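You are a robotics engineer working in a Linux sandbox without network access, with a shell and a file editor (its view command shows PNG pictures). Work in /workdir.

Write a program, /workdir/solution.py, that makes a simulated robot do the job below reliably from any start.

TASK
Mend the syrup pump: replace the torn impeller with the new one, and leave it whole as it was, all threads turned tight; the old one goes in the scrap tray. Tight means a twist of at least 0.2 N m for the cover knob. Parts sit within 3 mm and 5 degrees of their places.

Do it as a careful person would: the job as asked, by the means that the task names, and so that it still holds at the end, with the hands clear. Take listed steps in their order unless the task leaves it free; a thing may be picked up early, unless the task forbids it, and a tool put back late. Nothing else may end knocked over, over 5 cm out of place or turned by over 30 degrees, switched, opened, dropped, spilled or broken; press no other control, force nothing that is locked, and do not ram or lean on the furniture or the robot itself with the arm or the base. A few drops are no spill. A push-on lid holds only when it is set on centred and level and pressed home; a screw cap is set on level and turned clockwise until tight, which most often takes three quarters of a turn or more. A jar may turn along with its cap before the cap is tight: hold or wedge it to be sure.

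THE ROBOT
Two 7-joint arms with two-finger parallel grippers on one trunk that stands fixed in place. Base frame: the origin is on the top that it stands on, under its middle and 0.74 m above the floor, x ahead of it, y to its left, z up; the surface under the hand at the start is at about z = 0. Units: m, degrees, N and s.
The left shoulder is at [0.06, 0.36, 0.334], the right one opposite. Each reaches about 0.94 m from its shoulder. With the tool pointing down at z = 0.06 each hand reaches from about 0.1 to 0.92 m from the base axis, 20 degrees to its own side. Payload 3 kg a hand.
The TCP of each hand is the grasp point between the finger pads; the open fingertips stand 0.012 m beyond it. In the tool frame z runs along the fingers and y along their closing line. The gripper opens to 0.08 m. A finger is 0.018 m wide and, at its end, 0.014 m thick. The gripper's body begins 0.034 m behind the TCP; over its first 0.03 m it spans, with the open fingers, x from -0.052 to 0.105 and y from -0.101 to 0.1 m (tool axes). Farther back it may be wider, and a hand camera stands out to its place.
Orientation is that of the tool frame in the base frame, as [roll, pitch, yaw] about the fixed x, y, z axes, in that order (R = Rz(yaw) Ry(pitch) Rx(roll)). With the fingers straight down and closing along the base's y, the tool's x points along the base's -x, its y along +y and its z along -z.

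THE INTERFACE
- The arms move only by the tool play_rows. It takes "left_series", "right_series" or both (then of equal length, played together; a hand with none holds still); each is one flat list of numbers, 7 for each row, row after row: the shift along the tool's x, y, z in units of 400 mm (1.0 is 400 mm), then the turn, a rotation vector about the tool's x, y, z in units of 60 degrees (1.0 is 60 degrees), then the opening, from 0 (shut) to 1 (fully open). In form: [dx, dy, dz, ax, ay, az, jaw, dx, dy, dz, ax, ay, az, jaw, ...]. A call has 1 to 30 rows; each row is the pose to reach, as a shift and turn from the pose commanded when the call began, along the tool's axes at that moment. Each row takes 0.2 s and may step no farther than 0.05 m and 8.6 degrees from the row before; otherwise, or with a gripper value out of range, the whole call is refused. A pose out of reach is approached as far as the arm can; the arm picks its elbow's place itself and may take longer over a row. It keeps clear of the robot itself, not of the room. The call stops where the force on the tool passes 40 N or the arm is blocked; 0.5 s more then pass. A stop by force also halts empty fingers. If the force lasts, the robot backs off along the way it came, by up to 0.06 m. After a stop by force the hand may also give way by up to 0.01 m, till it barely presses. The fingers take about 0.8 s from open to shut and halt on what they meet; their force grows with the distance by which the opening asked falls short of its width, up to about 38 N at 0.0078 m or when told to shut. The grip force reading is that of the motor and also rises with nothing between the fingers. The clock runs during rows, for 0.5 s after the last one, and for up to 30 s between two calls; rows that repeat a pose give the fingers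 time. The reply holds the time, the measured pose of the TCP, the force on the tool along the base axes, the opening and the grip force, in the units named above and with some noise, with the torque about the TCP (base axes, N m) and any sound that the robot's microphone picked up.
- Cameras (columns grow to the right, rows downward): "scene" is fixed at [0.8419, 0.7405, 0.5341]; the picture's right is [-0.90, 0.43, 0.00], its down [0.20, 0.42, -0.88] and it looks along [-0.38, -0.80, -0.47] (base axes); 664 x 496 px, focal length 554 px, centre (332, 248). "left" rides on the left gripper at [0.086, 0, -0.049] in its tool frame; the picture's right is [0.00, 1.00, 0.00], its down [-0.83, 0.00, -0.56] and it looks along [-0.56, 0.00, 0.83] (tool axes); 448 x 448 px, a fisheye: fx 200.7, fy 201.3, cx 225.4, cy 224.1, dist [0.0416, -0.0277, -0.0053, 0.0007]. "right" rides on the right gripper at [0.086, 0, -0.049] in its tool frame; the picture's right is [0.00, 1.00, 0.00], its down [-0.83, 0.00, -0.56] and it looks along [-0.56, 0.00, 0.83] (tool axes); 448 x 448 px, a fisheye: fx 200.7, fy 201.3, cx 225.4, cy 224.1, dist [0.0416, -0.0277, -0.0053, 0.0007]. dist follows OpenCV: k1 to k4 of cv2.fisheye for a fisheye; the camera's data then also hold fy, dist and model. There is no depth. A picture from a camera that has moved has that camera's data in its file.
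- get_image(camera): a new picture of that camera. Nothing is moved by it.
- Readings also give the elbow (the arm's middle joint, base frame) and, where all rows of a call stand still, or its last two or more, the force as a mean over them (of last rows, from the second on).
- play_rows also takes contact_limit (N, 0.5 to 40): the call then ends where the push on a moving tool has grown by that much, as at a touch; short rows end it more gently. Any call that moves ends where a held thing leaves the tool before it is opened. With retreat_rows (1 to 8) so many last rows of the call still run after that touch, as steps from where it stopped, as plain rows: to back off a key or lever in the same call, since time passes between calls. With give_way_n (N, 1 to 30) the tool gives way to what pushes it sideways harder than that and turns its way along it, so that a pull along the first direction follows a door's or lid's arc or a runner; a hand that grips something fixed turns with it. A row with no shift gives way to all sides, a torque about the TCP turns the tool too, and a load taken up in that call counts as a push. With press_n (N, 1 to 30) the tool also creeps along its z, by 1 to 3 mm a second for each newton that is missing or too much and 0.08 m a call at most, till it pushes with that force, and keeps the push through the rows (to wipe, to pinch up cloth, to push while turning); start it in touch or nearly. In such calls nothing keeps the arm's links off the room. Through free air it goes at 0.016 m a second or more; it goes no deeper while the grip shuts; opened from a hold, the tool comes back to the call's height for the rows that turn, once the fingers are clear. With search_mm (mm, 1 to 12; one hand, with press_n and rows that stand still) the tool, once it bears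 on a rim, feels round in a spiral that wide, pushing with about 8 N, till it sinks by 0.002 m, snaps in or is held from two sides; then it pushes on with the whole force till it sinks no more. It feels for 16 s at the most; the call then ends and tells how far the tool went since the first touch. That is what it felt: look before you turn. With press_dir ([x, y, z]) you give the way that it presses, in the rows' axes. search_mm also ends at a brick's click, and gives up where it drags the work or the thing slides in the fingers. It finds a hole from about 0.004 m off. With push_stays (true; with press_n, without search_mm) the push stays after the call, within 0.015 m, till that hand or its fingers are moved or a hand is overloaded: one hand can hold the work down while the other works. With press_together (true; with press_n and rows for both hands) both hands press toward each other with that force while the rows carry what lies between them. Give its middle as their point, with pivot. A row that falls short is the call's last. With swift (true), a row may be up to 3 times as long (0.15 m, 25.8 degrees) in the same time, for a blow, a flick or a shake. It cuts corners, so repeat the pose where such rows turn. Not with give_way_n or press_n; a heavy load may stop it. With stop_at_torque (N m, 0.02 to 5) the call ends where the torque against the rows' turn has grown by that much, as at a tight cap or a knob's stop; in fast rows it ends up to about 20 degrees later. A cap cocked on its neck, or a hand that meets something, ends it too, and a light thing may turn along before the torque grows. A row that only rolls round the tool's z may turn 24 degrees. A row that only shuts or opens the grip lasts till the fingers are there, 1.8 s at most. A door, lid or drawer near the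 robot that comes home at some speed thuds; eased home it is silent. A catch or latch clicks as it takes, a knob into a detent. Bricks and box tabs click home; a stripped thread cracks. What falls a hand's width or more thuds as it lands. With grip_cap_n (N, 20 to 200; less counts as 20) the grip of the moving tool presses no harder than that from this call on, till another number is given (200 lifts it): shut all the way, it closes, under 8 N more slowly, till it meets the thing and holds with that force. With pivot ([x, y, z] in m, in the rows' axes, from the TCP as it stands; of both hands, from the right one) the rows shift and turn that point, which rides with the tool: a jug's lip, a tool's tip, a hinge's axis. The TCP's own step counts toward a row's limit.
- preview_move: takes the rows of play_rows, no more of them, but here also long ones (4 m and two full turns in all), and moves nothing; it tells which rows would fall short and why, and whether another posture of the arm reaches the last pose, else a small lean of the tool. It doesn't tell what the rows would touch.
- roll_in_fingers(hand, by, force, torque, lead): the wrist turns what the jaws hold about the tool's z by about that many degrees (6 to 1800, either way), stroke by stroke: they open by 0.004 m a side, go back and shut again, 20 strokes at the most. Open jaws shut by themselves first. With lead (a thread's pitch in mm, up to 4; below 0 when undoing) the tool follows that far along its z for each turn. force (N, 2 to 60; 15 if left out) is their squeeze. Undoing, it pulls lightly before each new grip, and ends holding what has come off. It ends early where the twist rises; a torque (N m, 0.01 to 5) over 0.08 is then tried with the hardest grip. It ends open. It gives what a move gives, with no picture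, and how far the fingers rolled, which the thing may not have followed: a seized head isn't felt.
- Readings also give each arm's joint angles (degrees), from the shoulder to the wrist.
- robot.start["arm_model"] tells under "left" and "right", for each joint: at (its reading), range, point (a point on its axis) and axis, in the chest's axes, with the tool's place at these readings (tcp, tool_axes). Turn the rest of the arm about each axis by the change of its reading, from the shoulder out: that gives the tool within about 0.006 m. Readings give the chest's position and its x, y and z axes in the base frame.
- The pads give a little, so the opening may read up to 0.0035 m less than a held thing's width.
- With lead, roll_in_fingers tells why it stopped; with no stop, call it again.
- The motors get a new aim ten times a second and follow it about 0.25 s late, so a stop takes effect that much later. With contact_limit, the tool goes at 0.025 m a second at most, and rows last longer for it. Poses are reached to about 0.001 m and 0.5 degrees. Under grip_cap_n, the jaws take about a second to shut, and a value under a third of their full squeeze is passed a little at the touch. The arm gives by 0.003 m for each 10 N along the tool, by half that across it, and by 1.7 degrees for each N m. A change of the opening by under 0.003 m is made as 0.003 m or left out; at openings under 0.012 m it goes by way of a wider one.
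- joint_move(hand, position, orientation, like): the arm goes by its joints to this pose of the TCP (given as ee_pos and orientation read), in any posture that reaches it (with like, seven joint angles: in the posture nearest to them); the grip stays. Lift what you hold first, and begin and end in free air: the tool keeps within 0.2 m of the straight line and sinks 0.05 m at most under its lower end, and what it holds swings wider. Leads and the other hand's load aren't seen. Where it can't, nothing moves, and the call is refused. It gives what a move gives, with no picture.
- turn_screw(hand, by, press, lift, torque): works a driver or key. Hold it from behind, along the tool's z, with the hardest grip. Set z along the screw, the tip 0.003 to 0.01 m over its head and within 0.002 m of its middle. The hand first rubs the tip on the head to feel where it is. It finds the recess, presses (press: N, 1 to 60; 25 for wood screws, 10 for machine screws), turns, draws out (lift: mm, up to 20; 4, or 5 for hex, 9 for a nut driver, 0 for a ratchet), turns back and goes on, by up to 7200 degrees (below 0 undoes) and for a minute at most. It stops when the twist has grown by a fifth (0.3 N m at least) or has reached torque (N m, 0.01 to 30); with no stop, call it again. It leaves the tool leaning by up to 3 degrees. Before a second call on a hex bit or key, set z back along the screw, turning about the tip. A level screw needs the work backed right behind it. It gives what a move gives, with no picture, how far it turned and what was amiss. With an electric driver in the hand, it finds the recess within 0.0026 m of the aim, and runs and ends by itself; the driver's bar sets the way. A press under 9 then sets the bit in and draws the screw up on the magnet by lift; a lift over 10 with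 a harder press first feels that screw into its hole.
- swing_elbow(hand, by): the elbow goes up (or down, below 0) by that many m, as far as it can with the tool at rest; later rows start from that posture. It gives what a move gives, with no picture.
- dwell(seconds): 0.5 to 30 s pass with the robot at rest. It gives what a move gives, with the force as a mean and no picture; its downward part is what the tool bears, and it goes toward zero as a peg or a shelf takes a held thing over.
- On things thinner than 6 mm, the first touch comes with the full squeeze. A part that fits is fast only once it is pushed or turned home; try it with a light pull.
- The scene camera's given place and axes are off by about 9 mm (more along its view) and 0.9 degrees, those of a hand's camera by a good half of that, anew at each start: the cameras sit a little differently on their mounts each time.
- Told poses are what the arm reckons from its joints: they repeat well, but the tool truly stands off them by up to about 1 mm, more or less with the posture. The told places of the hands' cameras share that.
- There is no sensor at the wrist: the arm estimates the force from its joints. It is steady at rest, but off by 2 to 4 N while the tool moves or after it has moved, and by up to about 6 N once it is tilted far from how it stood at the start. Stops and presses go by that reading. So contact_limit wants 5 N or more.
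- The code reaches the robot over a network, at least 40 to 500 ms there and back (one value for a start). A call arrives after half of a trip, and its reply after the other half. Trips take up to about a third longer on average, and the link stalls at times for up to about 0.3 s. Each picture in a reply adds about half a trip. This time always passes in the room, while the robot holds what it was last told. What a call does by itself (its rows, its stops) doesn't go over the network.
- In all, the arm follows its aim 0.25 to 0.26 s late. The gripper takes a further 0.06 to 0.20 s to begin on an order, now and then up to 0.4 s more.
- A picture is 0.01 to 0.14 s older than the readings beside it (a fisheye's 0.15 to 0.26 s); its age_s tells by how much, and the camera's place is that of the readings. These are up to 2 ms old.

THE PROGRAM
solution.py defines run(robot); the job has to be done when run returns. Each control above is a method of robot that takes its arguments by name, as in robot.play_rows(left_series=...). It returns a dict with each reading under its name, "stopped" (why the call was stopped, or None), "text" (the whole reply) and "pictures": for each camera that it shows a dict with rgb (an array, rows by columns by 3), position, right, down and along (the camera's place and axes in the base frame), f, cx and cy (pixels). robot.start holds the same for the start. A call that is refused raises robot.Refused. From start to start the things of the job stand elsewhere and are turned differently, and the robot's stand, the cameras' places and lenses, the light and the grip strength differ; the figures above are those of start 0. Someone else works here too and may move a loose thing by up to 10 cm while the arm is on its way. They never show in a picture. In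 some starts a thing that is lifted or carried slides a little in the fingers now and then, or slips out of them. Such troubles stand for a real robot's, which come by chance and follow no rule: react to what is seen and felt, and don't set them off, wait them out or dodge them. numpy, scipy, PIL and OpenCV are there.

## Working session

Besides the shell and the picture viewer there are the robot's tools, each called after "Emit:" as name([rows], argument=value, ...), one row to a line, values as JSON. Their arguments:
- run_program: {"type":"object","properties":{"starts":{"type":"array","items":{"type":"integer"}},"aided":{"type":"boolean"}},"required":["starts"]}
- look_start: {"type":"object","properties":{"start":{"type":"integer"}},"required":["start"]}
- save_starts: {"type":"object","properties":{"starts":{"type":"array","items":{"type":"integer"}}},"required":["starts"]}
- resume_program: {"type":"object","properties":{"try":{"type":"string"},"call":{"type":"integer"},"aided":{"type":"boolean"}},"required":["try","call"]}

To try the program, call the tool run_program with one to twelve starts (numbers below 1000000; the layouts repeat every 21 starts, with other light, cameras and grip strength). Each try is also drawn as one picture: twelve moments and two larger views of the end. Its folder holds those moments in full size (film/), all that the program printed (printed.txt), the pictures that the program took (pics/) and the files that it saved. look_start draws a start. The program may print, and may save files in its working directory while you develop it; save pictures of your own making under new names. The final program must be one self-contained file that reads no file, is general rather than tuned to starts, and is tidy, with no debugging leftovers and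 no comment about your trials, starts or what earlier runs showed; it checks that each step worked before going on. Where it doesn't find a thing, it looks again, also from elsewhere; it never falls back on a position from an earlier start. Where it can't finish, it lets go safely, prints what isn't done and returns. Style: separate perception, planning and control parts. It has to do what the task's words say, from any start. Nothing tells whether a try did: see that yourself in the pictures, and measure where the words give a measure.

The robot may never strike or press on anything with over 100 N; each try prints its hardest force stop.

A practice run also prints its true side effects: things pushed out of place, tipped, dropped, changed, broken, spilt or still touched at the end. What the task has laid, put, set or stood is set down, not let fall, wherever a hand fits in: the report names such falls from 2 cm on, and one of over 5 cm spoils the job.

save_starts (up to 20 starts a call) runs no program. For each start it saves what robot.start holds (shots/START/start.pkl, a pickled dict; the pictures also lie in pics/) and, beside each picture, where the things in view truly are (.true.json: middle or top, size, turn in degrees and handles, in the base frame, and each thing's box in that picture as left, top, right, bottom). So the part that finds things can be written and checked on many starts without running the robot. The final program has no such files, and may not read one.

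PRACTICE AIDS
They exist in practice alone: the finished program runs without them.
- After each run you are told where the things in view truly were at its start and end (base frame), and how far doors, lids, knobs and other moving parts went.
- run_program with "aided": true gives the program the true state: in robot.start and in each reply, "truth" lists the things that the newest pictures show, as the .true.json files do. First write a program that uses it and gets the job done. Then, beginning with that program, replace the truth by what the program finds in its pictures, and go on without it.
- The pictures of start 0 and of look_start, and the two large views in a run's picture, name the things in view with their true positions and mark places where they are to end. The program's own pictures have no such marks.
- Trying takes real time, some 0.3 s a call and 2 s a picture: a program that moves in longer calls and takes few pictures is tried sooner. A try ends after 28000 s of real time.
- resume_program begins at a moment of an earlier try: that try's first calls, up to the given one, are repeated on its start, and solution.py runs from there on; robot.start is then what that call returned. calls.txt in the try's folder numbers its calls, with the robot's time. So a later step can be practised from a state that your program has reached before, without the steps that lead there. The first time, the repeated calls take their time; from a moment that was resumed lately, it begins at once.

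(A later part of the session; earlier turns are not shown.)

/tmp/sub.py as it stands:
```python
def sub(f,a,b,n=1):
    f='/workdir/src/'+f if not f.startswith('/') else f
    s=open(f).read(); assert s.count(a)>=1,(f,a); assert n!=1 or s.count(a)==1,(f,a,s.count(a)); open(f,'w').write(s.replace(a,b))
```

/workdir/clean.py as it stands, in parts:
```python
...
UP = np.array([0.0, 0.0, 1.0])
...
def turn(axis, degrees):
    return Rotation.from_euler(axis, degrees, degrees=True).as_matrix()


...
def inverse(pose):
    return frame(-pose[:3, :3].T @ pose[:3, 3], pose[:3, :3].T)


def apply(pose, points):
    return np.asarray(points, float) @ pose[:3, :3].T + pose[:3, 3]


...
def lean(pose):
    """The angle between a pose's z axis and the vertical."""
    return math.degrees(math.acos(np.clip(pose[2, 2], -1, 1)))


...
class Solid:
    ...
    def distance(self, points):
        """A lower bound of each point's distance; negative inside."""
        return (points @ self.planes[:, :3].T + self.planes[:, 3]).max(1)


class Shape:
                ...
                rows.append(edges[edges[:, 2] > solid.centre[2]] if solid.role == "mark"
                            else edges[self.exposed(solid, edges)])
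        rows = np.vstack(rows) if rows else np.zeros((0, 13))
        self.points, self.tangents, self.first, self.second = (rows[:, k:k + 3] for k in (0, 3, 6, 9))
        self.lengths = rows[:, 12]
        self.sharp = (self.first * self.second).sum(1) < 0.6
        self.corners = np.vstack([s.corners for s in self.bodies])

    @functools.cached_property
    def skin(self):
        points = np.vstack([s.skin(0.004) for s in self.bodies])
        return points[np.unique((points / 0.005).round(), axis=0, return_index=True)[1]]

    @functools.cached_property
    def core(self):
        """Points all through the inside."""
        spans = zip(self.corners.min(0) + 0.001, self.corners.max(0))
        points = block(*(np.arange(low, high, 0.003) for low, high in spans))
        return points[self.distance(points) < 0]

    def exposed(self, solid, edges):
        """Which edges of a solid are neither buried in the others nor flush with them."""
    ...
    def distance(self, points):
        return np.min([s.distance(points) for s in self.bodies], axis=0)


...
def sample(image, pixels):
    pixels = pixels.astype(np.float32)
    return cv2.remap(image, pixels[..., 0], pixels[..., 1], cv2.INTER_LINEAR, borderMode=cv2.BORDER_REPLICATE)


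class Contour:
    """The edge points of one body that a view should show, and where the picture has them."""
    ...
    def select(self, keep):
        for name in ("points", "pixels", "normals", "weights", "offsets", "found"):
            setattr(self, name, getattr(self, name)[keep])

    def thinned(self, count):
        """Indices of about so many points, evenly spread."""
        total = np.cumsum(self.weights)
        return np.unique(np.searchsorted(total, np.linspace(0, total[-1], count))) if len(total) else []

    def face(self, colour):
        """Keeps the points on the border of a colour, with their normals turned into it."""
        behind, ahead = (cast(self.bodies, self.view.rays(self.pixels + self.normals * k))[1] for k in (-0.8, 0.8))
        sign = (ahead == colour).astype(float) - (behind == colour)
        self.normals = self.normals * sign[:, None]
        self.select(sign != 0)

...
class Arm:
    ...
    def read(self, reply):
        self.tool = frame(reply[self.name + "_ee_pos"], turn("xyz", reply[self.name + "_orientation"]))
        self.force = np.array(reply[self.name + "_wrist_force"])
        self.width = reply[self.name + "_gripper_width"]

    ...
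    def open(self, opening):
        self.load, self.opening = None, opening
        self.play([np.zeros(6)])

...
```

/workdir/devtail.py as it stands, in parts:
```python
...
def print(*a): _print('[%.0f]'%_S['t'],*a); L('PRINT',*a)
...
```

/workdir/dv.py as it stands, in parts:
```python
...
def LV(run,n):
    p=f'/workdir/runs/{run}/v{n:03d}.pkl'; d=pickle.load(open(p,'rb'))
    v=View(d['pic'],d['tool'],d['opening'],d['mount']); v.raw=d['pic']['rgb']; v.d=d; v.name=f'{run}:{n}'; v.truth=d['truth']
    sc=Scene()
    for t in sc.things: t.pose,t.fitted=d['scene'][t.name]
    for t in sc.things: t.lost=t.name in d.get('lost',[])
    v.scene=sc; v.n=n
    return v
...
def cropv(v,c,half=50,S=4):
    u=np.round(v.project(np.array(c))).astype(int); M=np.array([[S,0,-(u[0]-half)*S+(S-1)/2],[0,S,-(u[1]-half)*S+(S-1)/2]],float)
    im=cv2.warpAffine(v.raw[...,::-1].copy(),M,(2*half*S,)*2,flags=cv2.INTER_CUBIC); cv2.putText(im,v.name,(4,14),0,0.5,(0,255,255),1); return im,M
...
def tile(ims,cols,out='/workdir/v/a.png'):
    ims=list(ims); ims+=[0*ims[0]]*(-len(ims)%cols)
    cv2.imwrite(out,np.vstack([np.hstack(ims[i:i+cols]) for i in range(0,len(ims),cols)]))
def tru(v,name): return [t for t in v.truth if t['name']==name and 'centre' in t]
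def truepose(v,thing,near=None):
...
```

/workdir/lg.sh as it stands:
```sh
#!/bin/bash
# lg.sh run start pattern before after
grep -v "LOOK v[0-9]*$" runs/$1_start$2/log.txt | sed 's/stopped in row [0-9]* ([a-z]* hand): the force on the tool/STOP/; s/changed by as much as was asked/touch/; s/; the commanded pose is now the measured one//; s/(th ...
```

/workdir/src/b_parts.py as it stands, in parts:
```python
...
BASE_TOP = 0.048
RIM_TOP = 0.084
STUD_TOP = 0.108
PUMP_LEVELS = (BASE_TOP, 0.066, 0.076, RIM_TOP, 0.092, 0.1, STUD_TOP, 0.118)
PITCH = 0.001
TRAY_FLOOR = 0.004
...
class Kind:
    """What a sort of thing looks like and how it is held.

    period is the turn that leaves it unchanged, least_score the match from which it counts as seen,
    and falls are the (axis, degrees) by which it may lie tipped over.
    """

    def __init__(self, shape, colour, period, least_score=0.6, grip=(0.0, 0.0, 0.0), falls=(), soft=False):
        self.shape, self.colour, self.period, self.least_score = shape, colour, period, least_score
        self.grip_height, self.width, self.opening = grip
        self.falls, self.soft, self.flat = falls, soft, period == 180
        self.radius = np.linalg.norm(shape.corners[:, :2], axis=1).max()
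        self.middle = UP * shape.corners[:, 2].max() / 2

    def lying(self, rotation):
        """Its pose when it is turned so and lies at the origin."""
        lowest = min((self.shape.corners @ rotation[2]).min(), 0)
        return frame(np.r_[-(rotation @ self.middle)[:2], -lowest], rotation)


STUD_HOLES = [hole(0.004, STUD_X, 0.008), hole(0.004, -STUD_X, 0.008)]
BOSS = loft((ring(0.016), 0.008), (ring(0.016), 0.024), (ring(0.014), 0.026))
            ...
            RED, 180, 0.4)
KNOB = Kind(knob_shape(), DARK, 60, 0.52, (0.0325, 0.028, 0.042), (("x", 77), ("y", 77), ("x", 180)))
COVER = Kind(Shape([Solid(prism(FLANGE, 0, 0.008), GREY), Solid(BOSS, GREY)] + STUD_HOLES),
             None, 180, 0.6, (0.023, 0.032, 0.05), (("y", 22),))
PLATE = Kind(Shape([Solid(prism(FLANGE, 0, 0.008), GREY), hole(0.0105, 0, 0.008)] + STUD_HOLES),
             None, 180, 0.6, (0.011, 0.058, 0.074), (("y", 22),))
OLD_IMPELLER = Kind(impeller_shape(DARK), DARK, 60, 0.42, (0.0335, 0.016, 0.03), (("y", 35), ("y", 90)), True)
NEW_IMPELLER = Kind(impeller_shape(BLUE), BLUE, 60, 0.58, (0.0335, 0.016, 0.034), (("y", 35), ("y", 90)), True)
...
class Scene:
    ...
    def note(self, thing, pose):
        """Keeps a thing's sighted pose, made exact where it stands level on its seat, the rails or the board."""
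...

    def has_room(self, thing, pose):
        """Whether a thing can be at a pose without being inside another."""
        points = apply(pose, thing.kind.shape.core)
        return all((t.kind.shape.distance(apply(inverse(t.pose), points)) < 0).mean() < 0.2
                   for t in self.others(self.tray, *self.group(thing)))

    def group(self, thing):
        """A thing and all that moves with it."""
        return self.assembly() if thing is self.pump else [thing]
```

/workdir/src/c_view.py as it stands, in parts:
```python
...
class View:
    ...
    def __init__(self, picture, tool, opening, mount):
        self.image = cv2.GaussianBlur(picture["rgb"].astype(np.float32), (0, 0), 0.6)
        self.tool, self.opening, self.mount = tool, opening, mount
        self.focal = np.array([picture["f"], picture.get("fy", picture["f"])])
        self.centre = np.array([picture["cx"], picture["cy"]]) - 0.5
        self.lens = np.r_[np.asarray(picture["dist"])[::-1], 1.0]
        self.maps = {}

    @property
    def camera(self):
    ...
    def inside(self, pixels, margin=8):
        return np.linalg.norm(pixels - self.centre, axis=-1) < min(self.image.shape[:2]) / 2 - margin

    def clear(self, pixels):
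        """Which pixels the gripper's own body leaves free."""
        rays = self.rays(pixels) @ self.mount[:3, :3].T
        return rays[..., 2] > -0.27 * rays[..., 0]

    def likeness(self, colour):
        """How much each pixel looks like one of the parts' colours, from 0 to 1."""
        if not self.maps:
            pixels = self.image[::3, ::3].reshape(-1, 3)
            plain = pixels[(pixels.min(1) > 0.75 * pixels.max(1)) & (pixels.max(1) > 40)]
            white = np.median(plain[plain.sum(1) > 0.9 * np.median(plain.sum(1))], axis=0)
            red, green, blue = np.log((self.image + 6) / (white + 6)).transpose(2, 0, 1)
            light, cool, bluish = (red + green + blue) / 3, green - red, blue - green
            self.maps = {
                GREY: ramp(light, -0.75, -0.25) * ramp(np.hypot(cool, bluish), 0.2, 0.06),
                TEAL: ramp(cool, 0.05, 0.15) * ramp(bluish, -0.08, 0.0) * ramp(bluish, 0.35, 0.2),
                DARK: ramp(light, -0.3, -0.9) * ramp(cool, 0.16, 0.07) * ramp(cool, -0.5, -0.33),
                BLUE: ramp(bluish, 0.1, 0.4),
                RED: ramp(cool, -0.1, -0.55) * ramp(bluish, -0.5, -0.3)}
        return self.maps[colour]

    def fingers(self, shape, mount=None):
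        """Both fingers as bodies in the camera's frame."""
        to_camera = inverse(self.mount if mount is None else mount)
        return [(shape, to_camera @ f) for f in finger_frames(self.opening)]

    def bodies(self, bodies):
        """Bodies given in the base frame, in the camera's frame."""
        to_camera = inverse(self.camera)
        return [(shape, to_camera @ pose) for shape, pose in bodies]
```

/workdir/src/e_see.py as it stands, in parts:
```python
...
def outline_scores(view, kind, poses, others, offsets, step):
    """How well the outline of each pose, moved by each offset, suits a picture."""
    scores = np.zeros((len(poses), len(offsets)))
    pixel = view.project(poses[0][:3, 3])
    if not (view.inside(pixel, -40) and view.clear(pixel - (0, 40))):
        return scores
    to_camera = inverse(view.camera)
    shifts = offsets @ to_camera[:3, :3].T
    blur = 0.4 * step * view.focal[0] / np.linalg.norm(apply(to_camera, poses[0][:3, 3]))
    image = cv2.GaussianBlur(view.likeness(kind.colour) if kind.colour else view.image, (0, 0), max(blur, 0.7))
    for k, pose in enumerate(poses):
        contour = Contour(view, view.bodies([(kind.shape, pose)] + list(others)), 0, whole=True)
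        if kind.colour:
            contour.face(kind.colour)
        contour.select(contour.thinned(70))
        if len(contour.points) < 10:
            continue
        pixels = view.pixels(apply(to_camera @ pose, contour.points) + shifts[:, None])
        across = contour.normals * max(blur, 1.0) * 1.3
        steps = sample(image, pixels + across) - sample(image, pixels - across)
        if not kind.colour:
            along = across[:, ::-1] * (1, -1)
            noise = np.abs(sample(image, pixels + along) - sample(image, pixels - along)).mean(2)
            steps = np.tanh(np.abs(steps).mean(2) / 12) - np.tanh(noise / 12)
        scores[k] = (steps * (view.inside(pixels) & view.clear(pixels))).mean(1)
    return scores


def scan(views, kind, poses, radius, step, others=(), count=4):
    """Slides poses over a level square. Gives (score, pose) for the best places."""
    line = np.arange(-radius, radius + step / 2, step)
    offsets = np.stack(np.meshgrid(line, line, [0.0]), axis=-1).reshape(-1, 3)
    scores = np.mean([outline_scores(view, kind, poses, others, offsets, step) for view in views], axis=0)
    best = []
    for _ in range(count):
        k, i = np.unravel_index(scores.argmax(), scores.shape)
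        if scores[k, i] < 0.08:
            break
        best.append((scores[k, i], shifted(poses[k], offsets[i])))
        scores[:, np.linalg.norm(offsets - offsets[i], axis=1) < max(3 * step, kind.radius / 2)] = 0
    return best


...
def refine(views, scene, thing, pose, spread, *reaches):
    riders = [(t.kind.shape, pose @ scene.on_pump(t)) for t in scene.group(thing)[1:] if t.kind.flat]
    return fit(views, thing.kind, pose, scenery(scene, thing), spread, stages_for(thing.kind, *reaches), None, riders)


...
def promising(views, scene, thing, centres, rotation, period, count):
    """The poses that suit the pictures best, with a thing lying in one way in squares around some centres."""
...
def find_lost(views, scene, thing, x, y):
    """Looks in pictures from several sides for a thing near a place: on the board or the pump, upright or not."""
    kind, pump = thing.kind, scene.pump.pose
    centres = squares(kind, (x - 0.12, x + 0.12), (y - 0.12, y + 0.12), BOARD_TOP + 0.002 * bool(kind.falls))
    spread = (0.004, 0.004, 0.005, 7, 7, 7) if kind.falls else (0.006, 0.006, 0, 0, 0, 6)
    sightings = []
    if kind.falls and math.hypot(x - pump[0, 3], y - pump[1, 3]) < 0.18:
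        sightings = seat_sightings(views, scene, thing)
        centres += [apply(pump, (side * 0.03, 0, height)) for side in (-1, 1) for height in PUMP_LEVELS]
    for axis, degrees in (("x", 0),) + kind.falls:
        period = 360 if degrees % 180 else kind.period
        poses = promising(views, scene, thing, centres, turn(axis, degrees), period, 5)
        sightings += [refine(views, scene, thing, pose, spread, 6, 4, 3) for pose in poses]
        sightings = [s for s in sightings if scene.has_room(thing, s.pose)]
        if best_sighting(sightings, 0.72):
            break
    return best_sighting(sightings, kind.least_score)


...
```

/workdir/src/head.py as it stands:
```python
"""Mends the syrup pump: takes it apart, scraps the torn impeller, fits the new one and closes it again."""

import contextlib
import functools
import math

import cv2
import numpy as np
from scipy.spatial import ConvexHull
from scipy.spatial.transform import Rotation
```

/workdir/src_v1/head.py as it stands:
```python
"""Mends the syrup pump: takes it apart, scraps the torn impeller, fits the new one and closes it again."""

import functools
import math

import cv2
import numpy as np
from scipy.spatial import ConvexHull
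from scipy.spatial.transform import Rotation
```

```bash
cd /workdir && ./lg.sh 018 2 "is not home" 16 26; echo ======; ./lg.sh 018 13 "onto the shaft" 30 24
```

```text
#225 468.8 l  (408.9 250.6 55.1 y-157.3 t0.2) F [-0.1, -1.3, -1.4] w 0.0152 42.2  
PRESS_IN left new impeller
#226 473.8 l  (525.5 20.4 148.8 y-61.3 t0.2) F [0.7, -1.8, 1.1] w 0.0152 41.7  
#227 474.5 l  (525.4 20.5 149.0 y-61.3 t0.2) F [0.8, -1.8, 1.0] w 0.0156 42.6  
#228 LOOK v028 HELD new impeller ERR [0.4, -0.6, -0.4] yaw -1.1 tt 1 tooltilt 0.2
find_near v028 pump e0.79 c1.00 s0.83 (523.0 21.2 7.8 y89.8 l0.0) ERR [-0.0, 0.2, -0.2] yaw -0.2 tt 0 0.1s
find_in_hand v028 new impeller e0.71 c1.00 s0.73 (525.4 20.2 115.6 y119.6 l0.7) ERR [0.3, -0.5, -0.4] yaw -0.4 tt 1 0.8s change [-0.1 -0.   0.1] lean 0.9
#229 476.5 l  (523.5 21.1 144.9 y-61.8 t1.0) F [1.6, -1.2, -1.0] w 0.0156 41.9  
#230 479.4 l {'cl': 9} (523.7 20.7 124.5 y-61.8 t1.0) F [1.0, -1.4, 2.1] w 0.016 42.0 STOP touch; the commanded pose now lies on the row's line, as far along as the tool got 
#231 484.5 l {'cl': 30} (523.5 20.6 109.1 y-61.7 t1.0) F [0.9, -2.0, 2.0] w 0.016 42.2 STOP touch; the commanded pose now lies on the row's line, as far along as the tool got 
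#232 487.7 l {'cl': 35} (523.7 20.9 108.1 y-61.7 t0.9) F [0.8, -1.8, 2.2] w 0.016 42.0 STOP touch; the commanded pose now lies on the row's line, as far along as the tool got 
#233 488.7 l  (523.2 21.6 108.2 y-61.7 t0.9) F [0.2, -1.7, 1.3] w 0.034 0.1  
#234 489.9 l  (522.8 21.6 148.6 y-61.7 t0.9) F [0.9, -1.8, -0.4] w 0.034 0.1  
#235 490.9 l  (523.7 21.2 147.7 y-60.9 t0.1) F [1.0, -1.3, -1.2] w 0.034 0.1  
find_near v029 pump e0.76 c1.00 s0.99 (523.2 21.4 7.8 y89.8 l0.0) ERR [0.2, 0.4, -0.2] yaw -0.2 tt 0 0.2s
find_on_seat v029 new impeller e0.82 c1.00 s0.89 (523.2 21.4 75.2 y118.6 l0.0) ERR [0.2, 0.4, 0.2] yaw -0.4 tt 2 0.4s
PRINT Setback: the new impeller is not home.
BACK_OFF left new impeller
#237 492.5 l  (523.7 21.1 147.8 y-60.9 t0.1) F [1.0, -1.3, -1.3] w 0.04 0.1  
#238 493.9 l  (523.7 20.7 177.5 y-60.9 t0.1) F [-0.4, -0.5, -0.9] w 0.04 0.2  
FETCH left new impeller
#239 495.3 l  (523.6 21.4 147.8 y-61.4 t0.1) F [0.1, -1.6, -0.3] w 0.034 0.1  
find_near v030 pump e0.78 c1.00 s0.99 (523.1 21.4 7.8 y89.8 l0.0) ERR [0.1, 0.4, -0.2] yaw -0.2 tt 0 0.2s
find_on_seat v030 new impeller e0.84 c1.00 s0.88 (523.2 21.4 75.1 y118.8 l0.0) ERR [0.2, 0.4, 0.1] yaw -0.2 tt 2 0.5s
#241 497.0 l  (523.7 21.5 148.0 y-61.4 t0.1) F [0.1, -1.6, -0.4] w 0.034 0.0  
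#242 499.6 l {'cl': 14} (523.4 21.1 108.1 y-61.4 t0.1) F [0.6, -2.3, -0.1] w 0.034 0.1  
#243 500.6 l {'cap': 200} (523.4 21.1 108.2 y-61.4 t0.1) F [0.5, -1.9, 0.2] w 0.016 41.7  
#244 503.8 l  (523.5 21.5 153.1 y-61.4 t0.1) F [-0.7, -1.7, -1.9] w 0.0152 42.5  
PRESS_IN left new impeller
#245 504.8 l  (523.5 21.3 148.5 y-61.4 t0.1) F [-0.7, -1.2, 0.6] w 0.0156 42.0  
#246 LOOK v031 HELD new impeller ERR [0.3, 0.6, 0.4] yaw -0.2 tt 2 tooltilt 0.1
find_near v031 pump e0.78 c1.00 s0.83 (521.6 22.2 7.8 y89.5 l0.0) ERR [-0.4, 0.2, -0.2] yaw -0.5 tt 0 0.1s
find_in_hand v031 new impeller e0.68 c1.00 s0.69 (523.3 20.4 115.0 y118.9 l1.0) ERR [0.4, -0.3, 0.0] yaw -0.1 tt 2 0.6s change [-1.1 -0.7  0.4] lean 1.1
#247 506.6 l  (521.8 22.3 148.3 y-61.9 t1.0) F [-0.5, -1.4, 0.0] w 0.0156 42.0  
#248 LOOK v032 HELD new impeller ERR [0.5, -0.1, -1.2] yaw 0.4 tt 2 tooltilt 1.0
find_near v032 pump e0.79 c1.00 s0.81 (521.5 22.2 7.8 y89.5 l0.0) ERR [-0.5, 0.2, -0.2] yaw -0.5 tt 0 0.2s
find_in_hand v032 new impeller e0.69 c1.00 s0.69 (521.3 21.9 115.4 y118.1 l0.9) ERR [0.6, -0.2, -0.6] yaw 0.1 tt 2 0.7s change [ 0.   0.  -0.6] lean 1.0
#249 508.5 l  (522.0 22.4 144.1 y-61.4 t1.0) F [0.6, 0.1, 1.0] w 0.016 42.1  
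#250 511.6 l {'cl': 9} (522.5 21.9 122.1 y-61.5 t0.7) F [1.5, -1.8, -2.3] w 0.016 41.8 STOP touch; the commanded pose now lies on the row's line, as far along as the tool got 
#251 517.2 l {'cl': 30} (522.1 22.1 106.0 y-61.4 t0.5) F [2.0, -3.6, 1.6] w 0.016 41.7 STOP touch; the commanded pose now lies on the row's line, as far along as the tool got 
#252 520.8 l {'cl': 35} (522.0 22.2 104.3 y-61.3 t0.3) F [3.9, -3.3, 1.2] w 0.016 42.3 STOP touch; the commanded pose now lies on the row's line, as far along as the tool got 
#253 521.9 l  (522.9 24.7 104.5 y-61.2 t0.7) F [3.4, -0.3, 3.5] w 0.0336 0.0  
#254 523.1 l  (521.9 25.2 143.4 y-61.3 t0.8) F [-0.9, -1.6, -1.8] w 0.034 0.0  
======
#214 LOOK v028 HELD new impeller ERR [-0.5, -0.6, -1.8] yaw -0.5 tt 0 tooltilt -0.0
#215 509.8 l  (454.5 161.2 53.8 y-60.6 t-0.0) F [1.1, 1.2, 0.9] w 0.0122 44.8  
#216 512.2 l {'cl': 9} (456.4 160.4 40.7 y-60.1 t-0.4) F [-1.3, 2.0, -0.5] w 0.0122 45.2 STOP touch; the commanded pose now lies on the row's line, as far along as the tool got 
#217 513.5 l  (456.4 160.4 40.8 y-60.1 t-0.4) F [-1.2, 2.0, -0.5] w 0.0342 0.0  
#218 515.0 l  (455.7 160.9 81.2 y-60.1 t-0.4) F [1.4, 0.8, 0.1] w 0.0342 0.0  
FETCH left new impeller
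#219 519.8 l  (456.3 160.7 81.5 y-0.0 t-0.1) F [0.5, 0.7, 0.5] w 0.0342 0.0  
find_near v029 new impeller e0.85 c1.00 s1.00 (456.2 161.1 7.7 y119.7 l0.0) ERR [0.2, 0.1, -0.3] yaw -0.3 tt 0 0.1s
#221 521.8 l  (456.3 160.7 81.6 y-0.0 t-0.1) F [0.5, 0.7, 0.7] w 0.0342 0.1  
#222 524.9 l {'cl': 14} (456.1 161.4 41.5 y-0.4 t-0.1) F [1.2, 1.4, 0.9] w 0.0342 0.2  
#223 526.3 l {'cap': 200} (456.1 161.6 41.6 y-0.4 t-0.1) F [0.8, 2.3, 0.9] w 0.0154 44.9  
#224 528.3 l  (456.4 161.3 55.1 y-0.4 t-0.1) F [2.2, 2.7, 0.3] w 0.0152 45.8  
#225 533.1 l  (525.1 20.4 150.2 y-60.2 t-0.1) F [2.4, 2.1, 0.3] w 0.0158 45.6  
#226 LOOK v030 HELD new impeller ERR [-0.8, 0.3, -0.7] yaw 1.9 tt 1 tooltilt -0.1
find_near v030 pump e0.78 c1.00 s0.83 (525.2 20.0 7.7 y89.6 l0.0) ERR [0.2, -0.0, -0.3] yaw -0.4 tt 0 0.2s
find_in_hand v030 new impeller e0.68 c1.00 s0.72 (525.5 19.5 116.5 y61.7 l0.2) ERR [-0.5, -0.5, -0.5] yaw 3.7 tt 1 0.8s change [-0.9 -0.2 -0.3] lean 0.1
#227 535.9 l  (525.0 20.6 145.4 y-62.0 t-0.1) F [1.4, 0.2, -0.4] w 0.0158 45.0  
#228 538.6 l {'cl': 9} (525.1 21.4 130.3 y-62.5 t0.0) F [1.8, 2.3, 0.9] w 0.0156 45.2 STOP touch; the commanded pose now lies on the row's line, as far along as the tool got 
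#229 543.2 l {'cl': 30} (524.9 20.6 116.1 y-62.4 t0.0) F [-0.7, 2.4, 1.2] w 0.0158 44.9 STOP touch; the commanded pose now lies on the row's line, as far along as the tool got 
#230 547.1 l {'cl': 35} (524.9 20.6 113.7 y-62.5 t0.1) F [0.2, 0.8, 1.6] w 0.0158 44.6 STOP touch; the commanded pose now lies on the row's line, as far along as the tool got 
#231 550.6 l  (524.8 20.9 158.3 y-62.5 t-0.1) F [1.5, 1.6, -0.2] w 0.0156 44.8  
LAY_DOWN left new impeller
#232 555.6 l  (454.7 162.0 60.9 y-61.8 t-0.0) F [1.1, 1.0, 1.8] w 0.0158 45.4  
#233 LOOK v031 HELD new impeller ERR [-1.1, 1.1, -1.8] yaw 3.1 tt 1 tooltilt -0.0
find_in_hand v031 new impeller e0.63 c1.00 s0.68 (455.9 159.4 29.2 y55.9 l2.3) ERR [-0.3, 0.1, 0.2] yaw -1.1 tt 1 0.6s change [-1.9  0.3 -2. ] lean 2.3
#234 558.1 l  (454.3 162.5 51.8 y-61.8 t2.0) F [1.7, 1.7, 1.0] w 0.0154 45.2  
#235 560.4 l {'cl': 9} (453.4 162.4 40.1 y-61.8 t2.0) F [-1.0, 3.4, 9.7] w 0.0154 45.2 STOP touch; the commanded pose now lies on the row's line, as far along as the tool got 
#236 561.7 l  (453.2 162.4 43.7 y-61.8 t2.0) F [0.5, 1.4, 1.6] w 0.0152 45.0  
#237 563.3 l  (453.1 162.3 43.6 y-61.8 t2.0) F [0.5, 1.6, 1.6] w 0.0344 0.1  
#238 564.8 l  (452.9 161.9 83.7 y-61.8 t1.9) F [2.2, 1.2, 1.4] w 0.0344 0.1  
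PRINT Setback: the new impeller does not go onto the shaft.
BACK_OFF left new impeller
#239 566.1 l  (452.9 162.1 83.5 y-61.8 t2.0) F [2.1, 1.2, 1.4] w 0.0404 0.1  
#240 567.8 l  (453.0 162.6 113.9 y-61.8 t2.0) F [-0.3, 1.0, -0.3] w 0.0404 0.0  
FETCH left new impeller
SEARCH left new impeller
#241 572.7 l  (453.5 160.9 229.9 y-182.0 t0.0) F [0.8, 0.8, 0.9] w 0.08 0.0  
#243 577.6 l  (453.4 161.3 229.9 y-71.8 t-0.1) F [0.3, 1.2, 1.8] w 0.08 0.0  
#245 582.2 l  (453.6 161.3 230.2 y38.3 t-0.0) F [1.2, 2.1, 2.0] w 0.08 0.0  
find_lost v032 new impeller e0.85 c1.00 s1.00 (454.4 159.2 7.2 y-2.3 l0.2) ERR [-0.6, 0.1, -0.8] yaw -0.3 tt 0 5.7s
#247 593.6 l  (454.8 159.3 81.1 y-62.3 t-0.1) F [1.7, 1.6, 1.4] w 0.0338 0.1  
find_near v035 new impeller e0.83 c1.00 s1.00 (454.5 158.9 7.7 y57.3 l0.0) ERR [-0.5, -0.1, -0.3] yaw -0.7 tt 0 0.1s
#249 595.7 l  (454.8 159.4 81.2 y-62.8 t-0.1) F [2.2, 2.1, 1.8] w 0.0338 0.1  
#250 598.6 l {'cl': 14} (454.3 158.8 41.5 y-62.8 t-0.1) F [1.0, 1.6, 0.8] w 0.0338 0.1  
#251 600.1 l {'cap': 200} (454.3 158.8 41.4 y-62.8 t-0.1) F [0.7, 1.8, 1.0] w 0.0157 45.3  
#252 602.0 l  (454.3 159.2 55.5 y-62.8 t-0.1) F [0.7, 0.7, 0.5] w 0.0156 45.2  
PRESS_IN left new impeller
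#253 606.7 l  (524.4 19.8 149.9 y-60.6 t-0.5) F [0.8, 1.7, -1.0] w 0.0157 45.3  
#254 LOOK v036 HELD new impeller ERR [-0.5, -0.3, 0.2] yaw 0.5 tt 1 tooltilt -0.5
find_near v036 pump e0.82 c1.00 s0.84 (522.5 22.1 7.7 y89.0 l0.0) ERR [-0.5, 0.1, -0.3] yaw -0.0 tt 0 0.2s
find_in_hand v036 new impeller e0.82 c1.00 s0.76 (524.8 19.4 115.8 y58.8 l0.6) ERR [-0.4, -0.5, -0.2] yaw -0.2 tt 1 0.7s change [-0.3  0.1  0.4] lean 0.1
#255 609.6 l  (522.0 22.1 151.1 y-60.6 t-0.0) F [1.8, 0.6, 1.1] w 0.0154 45.3  
#256 LOOK v037 HELD new impeller ERR [0.2, -0.1, -0.0] yaw -0.2 tt 0 tooltilt -0.0
find_near v037 pump e0.80 c1.00 s0.83 (522.5 22.2 7.7 y89.0 l0.0) ERR [-0.5, 0.2, -0.3] yaw -0.0 tt 0 0.2s
find_in_hand v037 new impeller e0.71 c1.00 s0.75 (522.7 20.9 116.0 y59.2 l1.5) ERR [0.5, -0.7, -1.0] yaw 0.2 tt 0 0.7s change [-1.1 -0.   1. ] lean 1.5
```

```bash
cd /workdir && cat > /tmp/f4.py <<'P'
exec(open('/workdir/dv.py').read())
C=[('016_start4',10,'pump cover'),('016_start10',35,'wear plate'),('018_start16',10,'pump cover'),('018_start19',48,'wear plate'),('018_start18',77,'pump cover')]
ims=[]
for run,n,name in C:
    V=[LV(run,n+k) for k in range(3)]
    t=[t for v in V for t in tru(v,name)][0]; print(run,t, V[0].scene.pump.pose[:3,3])
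    ims+=[cropv(v,t['centre'],75,2)[0] for v in V]
tile(ims,3)
P
python3 /tmp/f4.py
```

```text
016_start4 {'name': 'pump cover', 'centre': [0.594, -0.072, 0.039], 'size': [0.116, 0.058, 0.026], 'yaw': 83.0, 'tilt': 65, 'foot_top_z': [-0.003, 0.081]} [0.53 0.02 0.01]
016_start10 {'name': 'wear plate', 'centre': [0.564, -0.076, 0.036], 'size': [0.116, 0.058, 0.008], 'yaw': 1.0, 'tilt': 90, 'foot_top_z': [-0.005, 0.077]} [0.53 0.02 0.01]
018_start16 {'name': 'pump cover', 'centre': [0.601, -0.103, 0.039], 'size': [0.116, 0.058, 0.026], 'yaw': 75.0, 'tilt': 58, 'foot_top_z': [-0.002, 0.08]} [ 0.52 -0.03  0.01]
018_start19 {'name': 'wear plate', 'centre': [0.495, -0.132, 0.042], 'size': [0.116, 0.058, 0.008], 'yaw': 67.0, 'tilt': 34, 'foot_top_z': [0.002, 0.081]} [ 0.47 -0.03  0.01]
018_start18 {'name': 'pump cover', 'centre': [0.622, -0.086, 0.021], 'size': [0.116, 0.058, 0.026], 'yaw': -48.0, 'tilt': 180, 'foot_top_z': [0.008, 0.034]} [ 0.53 -0.03  0.01]
```

View /workdir/v/a.png

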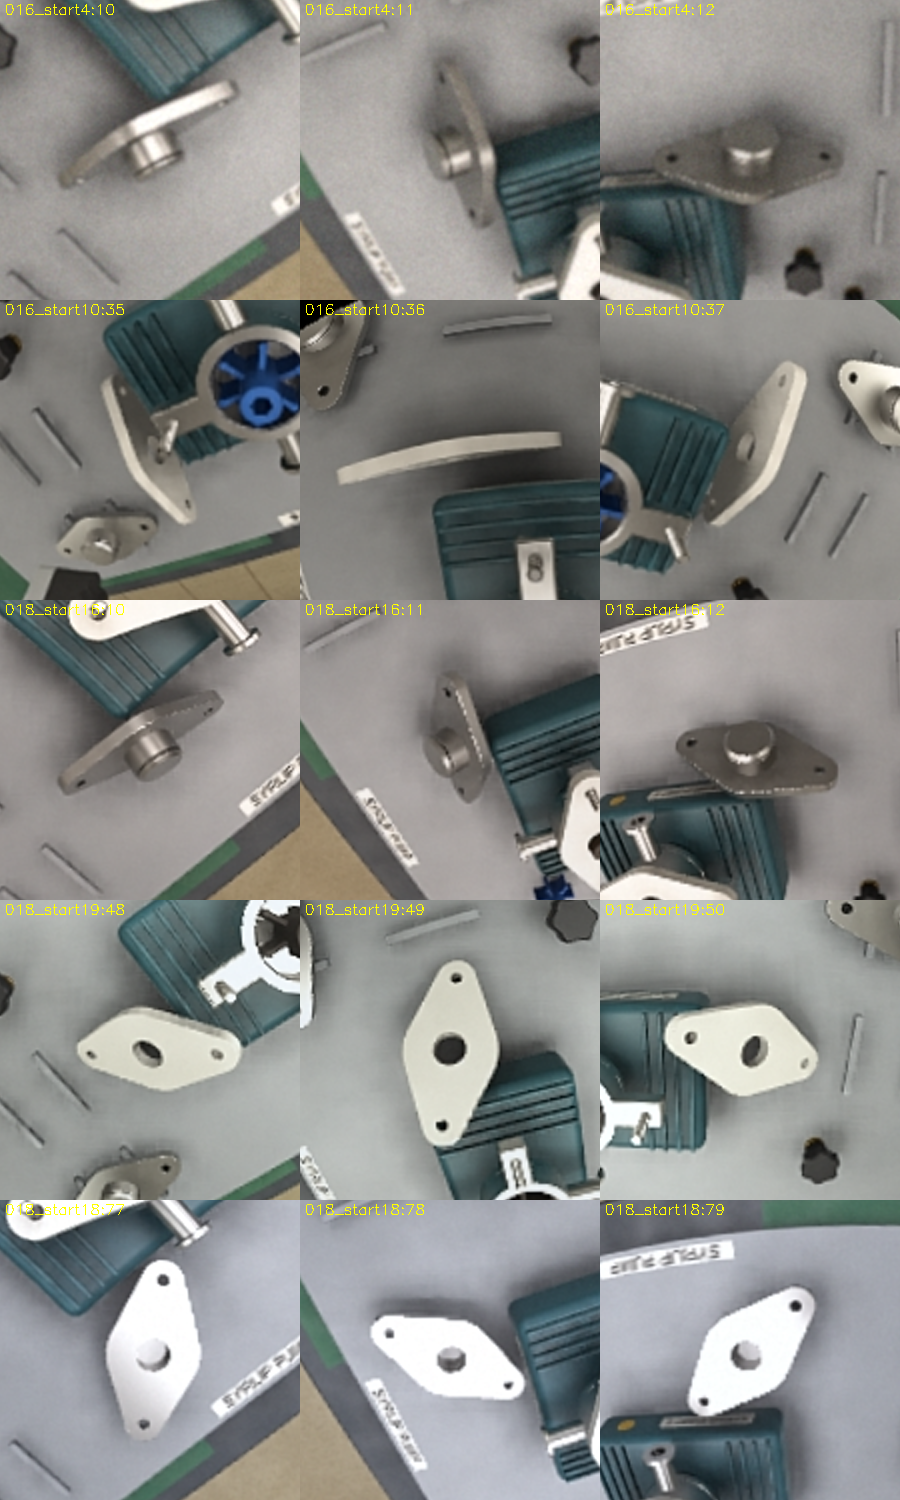

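```bash
cd /workdir && rm -rf src_v2 && cp -r src src_v2
python3 t4.py '018_start1[03]' > /tmp/t4_before.txt; cat /tmp/t4_before.txt | cut -c1-150
python3 - <<'P'
exec(open('/tmp/sub.py').read())
sub('c_view.py','''        self.focal = np.array([picture["f"], picture.get("fy", picture["f"])])
        self.centre = np.array([picture["cx"], picture["cy"]]) - 0.5
        self.lens = np.r_[np.asarray(picture["dist"])[::-1], 1.0]
''','''        self.focal = np.float32([picture["f"], picture.get("fy", picture["f"])])
        self.centre = np.float32([picture["cx"], picture["cy"]]) - 0.5
        self.lens = np.float32([*picture["dist"][::-1], 1])
''')
sub('c_view.py','''    def likeness(self, colour):''','''    @functools.cached_property
    def usable(self):
        pixels = np.indices(self.image.shape[:2])[::-1].transpose(1, 2, 0)
        return self.inside(pixels) & self.clear(pixels)

    def likeness(self, colour):''')
sub('c_view.py','''    def fingers(self, shape, mount=None):''','''    def edge_field(self, colour, blur):
        """Per pixel, the way in which a colour sets in; without a colour, the doubled way of any edge."""
        if (colour, blur) not in self.fields:
            image = cv2.GaussianBlur(self.likeness(colour) if colour else self.image, (0, 0), blur)
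            down, right = np.gradient(image * 2.1 * blur, axis=(0, 1))
            field = right + 1j * down
            if not colour:
                field = (field ** 2).mean(2)
                field *= np.tanh(np.sqrt(abs(field)) / 12) / (abs(field) + 1e-9)
            self.fields[colour, blur] = np.dstack([field.real, field.imag]) * self.usable[..., None]
        return self.fields[colour, blur]

    def fingers(self, shape, mount=None):''')
sub('c_view.py','        self.maps = {}\n\n    @property','        self.maps, self.fields = {}, {}\n\n    @property')
s=open('src/e_see.py').read()
a=s.index('    shifts = offsets @ to_camera'); b=s.index('def scan(')
s=s[:a]+'''    shifts = np.float32(offsets @ to_camera[:3, :3].T)
    blur = 0.5 * step * view.focal[0] / np.linalg.norm(apply(to_camera, poses[0][:3, 3]))
    field = view.edge_field(kind.colour, max(round(blur * 3) / 3, 1.0))
    for k, pose in enumerate(poses):
        contour = Contour(view, view.bodies([(kind.shape, pose)] + list(others)), 0, whole=True)
        if kind.colour:
            contour.face(kind.colour)
        contour.select(contour.thinned(60))
        if len(contour.points) >= 10:
            x, y = contour.normals.T
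            ways = contour.normals if kind.colour else np.c_[x * x - y * y, 2 * x * y]
            pixels = view.pixels(np.float32(apply(to_camera @ pose, contour.points)) + shifts[:, None])
            scores[k] = sample(field, pixels).reshape(len(shifts), -1) @ ways.ravel() / len(ways)
    return scores


'''+s[b:]
open('src/e_see.py','w').write(s)
sub('e_see.py','''        centres += [apply(pump, (side * 0.03, 0, height)) for side in (-1, 1) for height in PUMP_LEVELS]
    for axis, degrees in (("x", 0),) + kind.falls:
        period = 360 if degrees % 180 else kind.period
        poses = promising(views, scene, thing, centres, turn(axis, degrees), period, 5)
        sightings += [refine(views, scene, thing, pose, spread, 6, 4, 3) for pose in poses]
        sightings = [s for s in sightings if scene.has_room(thing, s.pose)]
''','''        ledges = [apply(pump, (along, 0, height)) for along, height in PUMP_LEDGES]
    for spin, fall in ((0, 0),) + kind.falls:
        places = centres + (ledges if fall < 30 or not kind.flat else [])
        rotation, period = turn("zx", (spin, fall)), 360 if fall % 180 else kind.period
        poses = promising(views, scene, thing, places, rotation, period, 5)
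        sightings += [refine(views, scene, thing, pose, spread, 6, 4, 3) for pose in poses]
        sightings = [s for s in sightings if scene.admits(thing, s.pose)]
''')
sub('e_see.py','''    sightings = []
    if kind.falls and''','''    sightings, ledges = [], []
    if kind.falls and''')
sub('b_parts.py','''PUMP_LEVELS = (BASE_TOP, 0.066, 0.076, RIM_TOP, 0.092, 0.1, STUD_TOP, 0.118)
''','''PUMP_LEDGES = [(-0.04, BASE_TOP), (0.04, BASE_TOP)] + [(0, z) for z in (0.066, 0.076, 0.084, 0.092, 0.1, 0.108, 0.118)]
''')
s=open('src/b_parts.py').read()
a=s.index('    def has_room('); b=s.index('    def group(')
s=s[:a]+'''    def admits(self, thing, pose):
        """Whether a thing can be at a pose: resting on something, and inside nothing."""
        shape, others = thing.kind.shape, self.others(self.board, *self.group(thing))
        core, skins = apply(pose, shape.core), np.vstack([apply(t.pose, t.kind.shape.skin) for t in others])
        if any((t.kind.shape.distance(apply(inverse(t.pose), core)) < 0).mean() > 0.2
               for t in others if t is not self.tray):
            return False
        return (apply(pose, shape.corners)[:, 2].min() < self.board.pose[2, 3] + 0.006
                or shape.distance(apply(inverse(pose), skins + 0.003 * UP)).min() < 0.002)

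'''+s[b:]
open('src/b_parts.py','w').write(s)
sub('b_parts.py','''    and falls are the (axis, degrees) by which it may lie tipped over.''','''    and falls are the ways it may lie: spun about its axis by the first angle, then tipped by the second.''')
sub('b_parts.py','''(("x", 77), ("y", 77), ("x", 180))''','''((0, 77), (30, 77), (0, 180))''')
sub('b_parts.py','''             None, 180, 0.6, (0.023, 0.032, 0.05), (("y", 22),))''','''             None, 180, 0.6, (0.023, 0.032, 0.05), FLAT_FALLS + ((0, 180), (22, 120), (-22, 120)))''')
sub('b_parts.py','''             None, 180, 0.6, (0.011, 0.058, 0.074), (("y", 22),))''','''             None, 180, 0.6, (0.011, 0.058, 0.074), FLAT_FALLS)''')
sub('b_parts.py','''(("y", 35), ("y", 90))''','''((30, 35), (30, 90), (0, 90))''',2)
sub('b_parts.py','''STUD_HOLES = [''','''FLAT_FALLS = ((90, 22), (90, 42), (22, 35), (-22, 35), (22, 62), (-22, 62), (22, 88), (-22, 88))
STUD_HOLES = [''')
P
python3 t4.py '018_start1[03]' | cut -c1-150
cat > /tmp/f2.py <<'P'
exec(open('/workdir/dv.py').read())
import multiprocessing as mp,re
cv2.setNumThreads(1)
C=[('016_start11',47,'cover'),('016_start4',10,'cover'),('016_start10',35,'wear plate'),('018_start16',10,'cover'),('018_start19',48,'wear plate'),('018_start18',77,'cover'),('016_start19',17,'left knob'),('016_start18',16,'left knob'),('016_start15',6,'right knob'),('016_start11',16,'wear plate'),('016_start10',10,'cover'),('016_start30',35,'wear plate'),('016_start15',42,'torn impeller'),('018_start1',34,'torn impeller')]
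def job(c):
    run,n,name=c
    V=[LV(run,n+k) for k in range(3)]; sc=V[0].scene; th=[t for t in sc.things if t.name==name][0]
    t0=time.process_time(); s=find_lost(V,sc,th,*th.pose[:2,3]); dt=time.process_time()-t0
    if not s: return f'{c} NONE {dt:.0f}s'
    sc.note(th,s.pose); tp=truepose(V[0],th,s.pose)
    pickle.dump({t.name:(t.pose,t.fitted) for t in sc.things},open(f'/tmp/case_{run}_{n}.pkl','wb'))
    return f'{c} {s.score:.2f} lean {lean(s.pose):.0f}/{lean(th.pose):.0f} fit {th.fitted} err {((apply(s.pose,th.kind.middle)-apply(tp,th.kind.middle))*1e3).round(1)} {dt:.0f}s yelev {np.degrees(np.arcsin(s.pose[2,1])):.0f}'
for r in mp.Pool(os.cpu_count()).map(job,C,1): print(r)
P
python3 /tmp/f2.py
```

```text
find_in_hand   cover          n  4 score 0.68 0.69 0.72 err 1.5 1.6 yaw 0.5 t0.3 []
find_in_hand   knob           n  9 score 0.00 0.60 0.79 err 1.1 1.1 yaw 3.2 t0.4 [('8_start13', 66, 0, [nan, nan, nan])]
find_in_hand   new impeller   n  6 score 0.63 0.66 0.72 err 0.9 1.0 yaw 3.7 t0.6 []
find_in_hand   wear plate     n  7 score 0.86 0.87 0.89 err 1.1 1.3 yaw 0.4 t0.4 []
find_near      cover          n  2 score 0.82 0.83 0.83 err 0.6 0.6 yaw 0.3 t0.1 []
find_near      knob           n  9 score 0.00 0.00 0.72 err 1.3 1.3 yaw 0.7 t0.1 [('8_start13', 54, 0, [nan, nan, nan]), ('8_start13', 58, 0, [nan, na
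find_near      new impeller   n  6 score 0.82 0.82 0.85 err 0.6 0.7 yaw 0.7 t0.1 []
find_near      pump           n 48 score 0.70 0.74 0.80 err 1.6 1.8 yaw 0.5 t0.2 []
find_near      scrap tray     n  2 score 0.73 0.73 0.74 err 1.8 1.9 yaw 0.2 t0.1 []
find_near      torn impeller  n  1 score 0.63 0.63 0.63 err 0.6 0.6 yaw 0.2 t0.1 []
find_near      wear plate     n  5 score 0.79 0.82 0.88 err 1.3 1.4 yaw 0.5 t0.0 []
find_on_seat   cover          n  4 score 0.84 0.86 0.89 err 1.3 1.5 yaw 0.3 t0.1 []
find_on_seat   knob           n 15 score 0.00 0.22 0.76 err 1.5 1.6 yaw 10.1 t0.3 [('8_start10', 55, 0, [nan, nan, nan]), ('8_start13', 49, 0, [nan, n
find_on_seat   new impeller   n  2 score 0.71 0.72 0.76 err 1.0 1.1 yaw 0.4 t0.4 []
find_on_seat   torn impeller  n  2 score 0.64 0.64 0.66 err 0.7 0.7 yaw 0.5 t0.4 []
find_on_seat   wear plate     n 10 score 0.66 0.79 0.91 err 1.5 2.6 yaw 0.6 t0.1 [('8_start10', 41, np.float64(0.66), [-0.2, 0.3, 2.6])]
find_standing  new impeller   n  4 score 0.81 0.81 0.82 err 7.9 9.2 yaw 3.9 t1.6 [('8_start10', 1, np.float64(0.81), [-6.5, 9.2, -0.0]), ('8_start13',
find_standing  pump           n  4 score 0.61 0.62 0.74 err 6.3 7.6 yaw 0.7 t3.1 [('8_start10', 1, np.float64(0.61), [-4.5, 7.6, 0.0]), ('8_start13', 
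find_standing  scrap tray     n  4 score 0.82 0.84 0.91 err 13.5 16.3 yaw 1.7 t1.4 [('8_start10', 1, np.float64(0.93), [-0.9, 16.3, -0.0]), ('8_start1
find_in_hand   cover          n  4 score 0.68 0.69 0.72 err 1.5 1.6 yaw 0.5 t0.3 []
find_in_hand   knob           n  9 score 0.00 0.60 0.80 err 1.1 1.1 yaw 3.2 t0.4 [('8_start13', 66, 0, [nan, nan, nan])]
find_in_hand   new impeller   n  6 score 0.62 0.66 0.72 err 0.9 1.0 yaw 3.7 t0.5 []
find_in_hand   wear plate     n  7 score 0.86 0.87 0.89 err 1.1 1.3 yaw 0.4 t0.4 []
find_near      cover          n  2 score 0.82 0.83 0.83 err 0.6 0.6 yaw 0.3 t0.1 []
find_near      knob           n  9 score 0.00 0.00 0.71 err 1.3 1.3 yaw 0.5 t0.1 [('8_start13', 54, 0, [nan, nan, nan]), ('8_start13', 58, 0, [nan, na
find_near      new impeller   n  6 score 0.82 0.82 0.85 err 0.6 0.7 yaw 0.7 t0.1 []
find_near      pump           n 48 score 0.70 0.75 0.80 err 1.6 1.8 yaw 0.5 t0.2 []
find_near      scrap tray     n  2 score 0.73 0.73 0.74 err 1.8 1.9 yaw 0.2 t0.1 []
find_near      torn impeller  n  1 score 0.63 0.63 0.63 err 0.6 0.6 yaw 0.2 t0.1 []
find_near      wear plate     n  5 score 0.79 0.82 0.88 err 1.3 1.4 yaw 0.5 t0.1 []
find_on_seat   cover          n  4 score 0.84 0.86 0.89 err 1.3 1.5 yaw 0.3 t0.1 []
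find_on_seat   knob           n 15 score 0.00 0.21 0.76 err 1.5 1.6 yaw 10.1 t0.3 [('8_start10', 55, 0, [nan, nan, nan]), ('8_start13', 49, 0, [nan, n
find_on_seat   new impeller   n  2 score 0.71 0.72 0.76 err 1.0 1.1 yaw 0.4 t0.4 []
find_on_seat   torn impeller  n  2 score 0.64 0.64 0.66 err 0.7 0.7 yaw 0.4 t0.3 []
find_on_seat   wear plate     n 10 score 0.66 0.78 0.91 err 1.5 2.6 yaw 0.6 t0.1 [('8_start10', 41, np.float64(0.66), [-0.2, 0.3, 2.6])]
find_standing  new impeller   n  4 score 0.82 0.82 0.82 err 7.9 9.2 yaw 3.9 t0.6 [('8_start10', 1, np.float64(0.82), [-6.5, 9.2, -0.0]), ('8_start13',
find_standing  pump           n  4 score 0.61 0.62 0.74 err 6.3 7.7 yaw 0.7 t1.8 [('8_start10', 1, np.float64(0.61), [-4.5, 7.7, 0.0]), ('8_start13', 
find_standing  scrap tray     n  4 score 0.83 0.84 0.91 err 13.5 16.3 yaw 1.7 t0.5 [('8_start10', 1, np.float64(0.93), [-0.9, 16.3, -0.0]), ('8_start1
('016_start11', 47, 'cover') 0.81 lean 178/178 fit False err [ 0.2 -0.1 -0.4] 28s yelev 1
('016_start4', 10, 'cover') 0.81 lean 65/65 fit False err [ 0.5  0.5 -0.7] 20s yelev 62
('016_start10', 35, 'wear plate') 0.92 lean 90/90 fit False err [0.7 0.5 0.5] 24s yelev 77
('018_start16', 10, 'cover') 0.86 lean 58/58 fit False err [ 0.2 -0.  -0.9] 24s yelev 56
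('018_start19', 48, 'wear plate') 0.92 lean 34/34 fit False err [ 0.5  0.4 -0.5] 12s yelev 10
('018_start18', 77, 'cover') 0.91 lean 178/178 fit False err [ 0.1  0.9 -0.6] 29s yelev 2
('016_start19', 17, 'left knob') 0.62 lean 2/0 fit False err [-0.3  0.4  0.4] 10s yelev -0
('016_start18', 16, 'left knob') 0.74 lean 78/78 fit False err [-0.3  0.2 -0.7] 5s yelev 78
('016_start15', 6, 'right knob') 0.87 lean 180/180 fit False err [-0.8 -0.1 -1.4] 10s yelev 0
('016_start11', 16, 'wear plate') 0.83 lean 4/4 fit False err [ 0.4 -0.1  0.2] 1s yelev 0
('016_start10', 10, 'cover') 0.86 lean 6/6 fit False err [ 1.2  1.1 -0.5] 1s yelev 0
('016_start30', 35, 'wear plate') 0.95 lean 0/0 fit False err [ 0.3 -0.7 -0.1] 4s yelev -0
('016_start15', 42, 'torn impeller') 0.68 lean 6/0 fit True err [-1.  -0.3 -0. ] 14s yelev -1
('018_start1', 34, 'torn impeller') 0.78 lean 91/91 fit False err [ 0.7 -1.3 -0.1] 14s yelev 87
```

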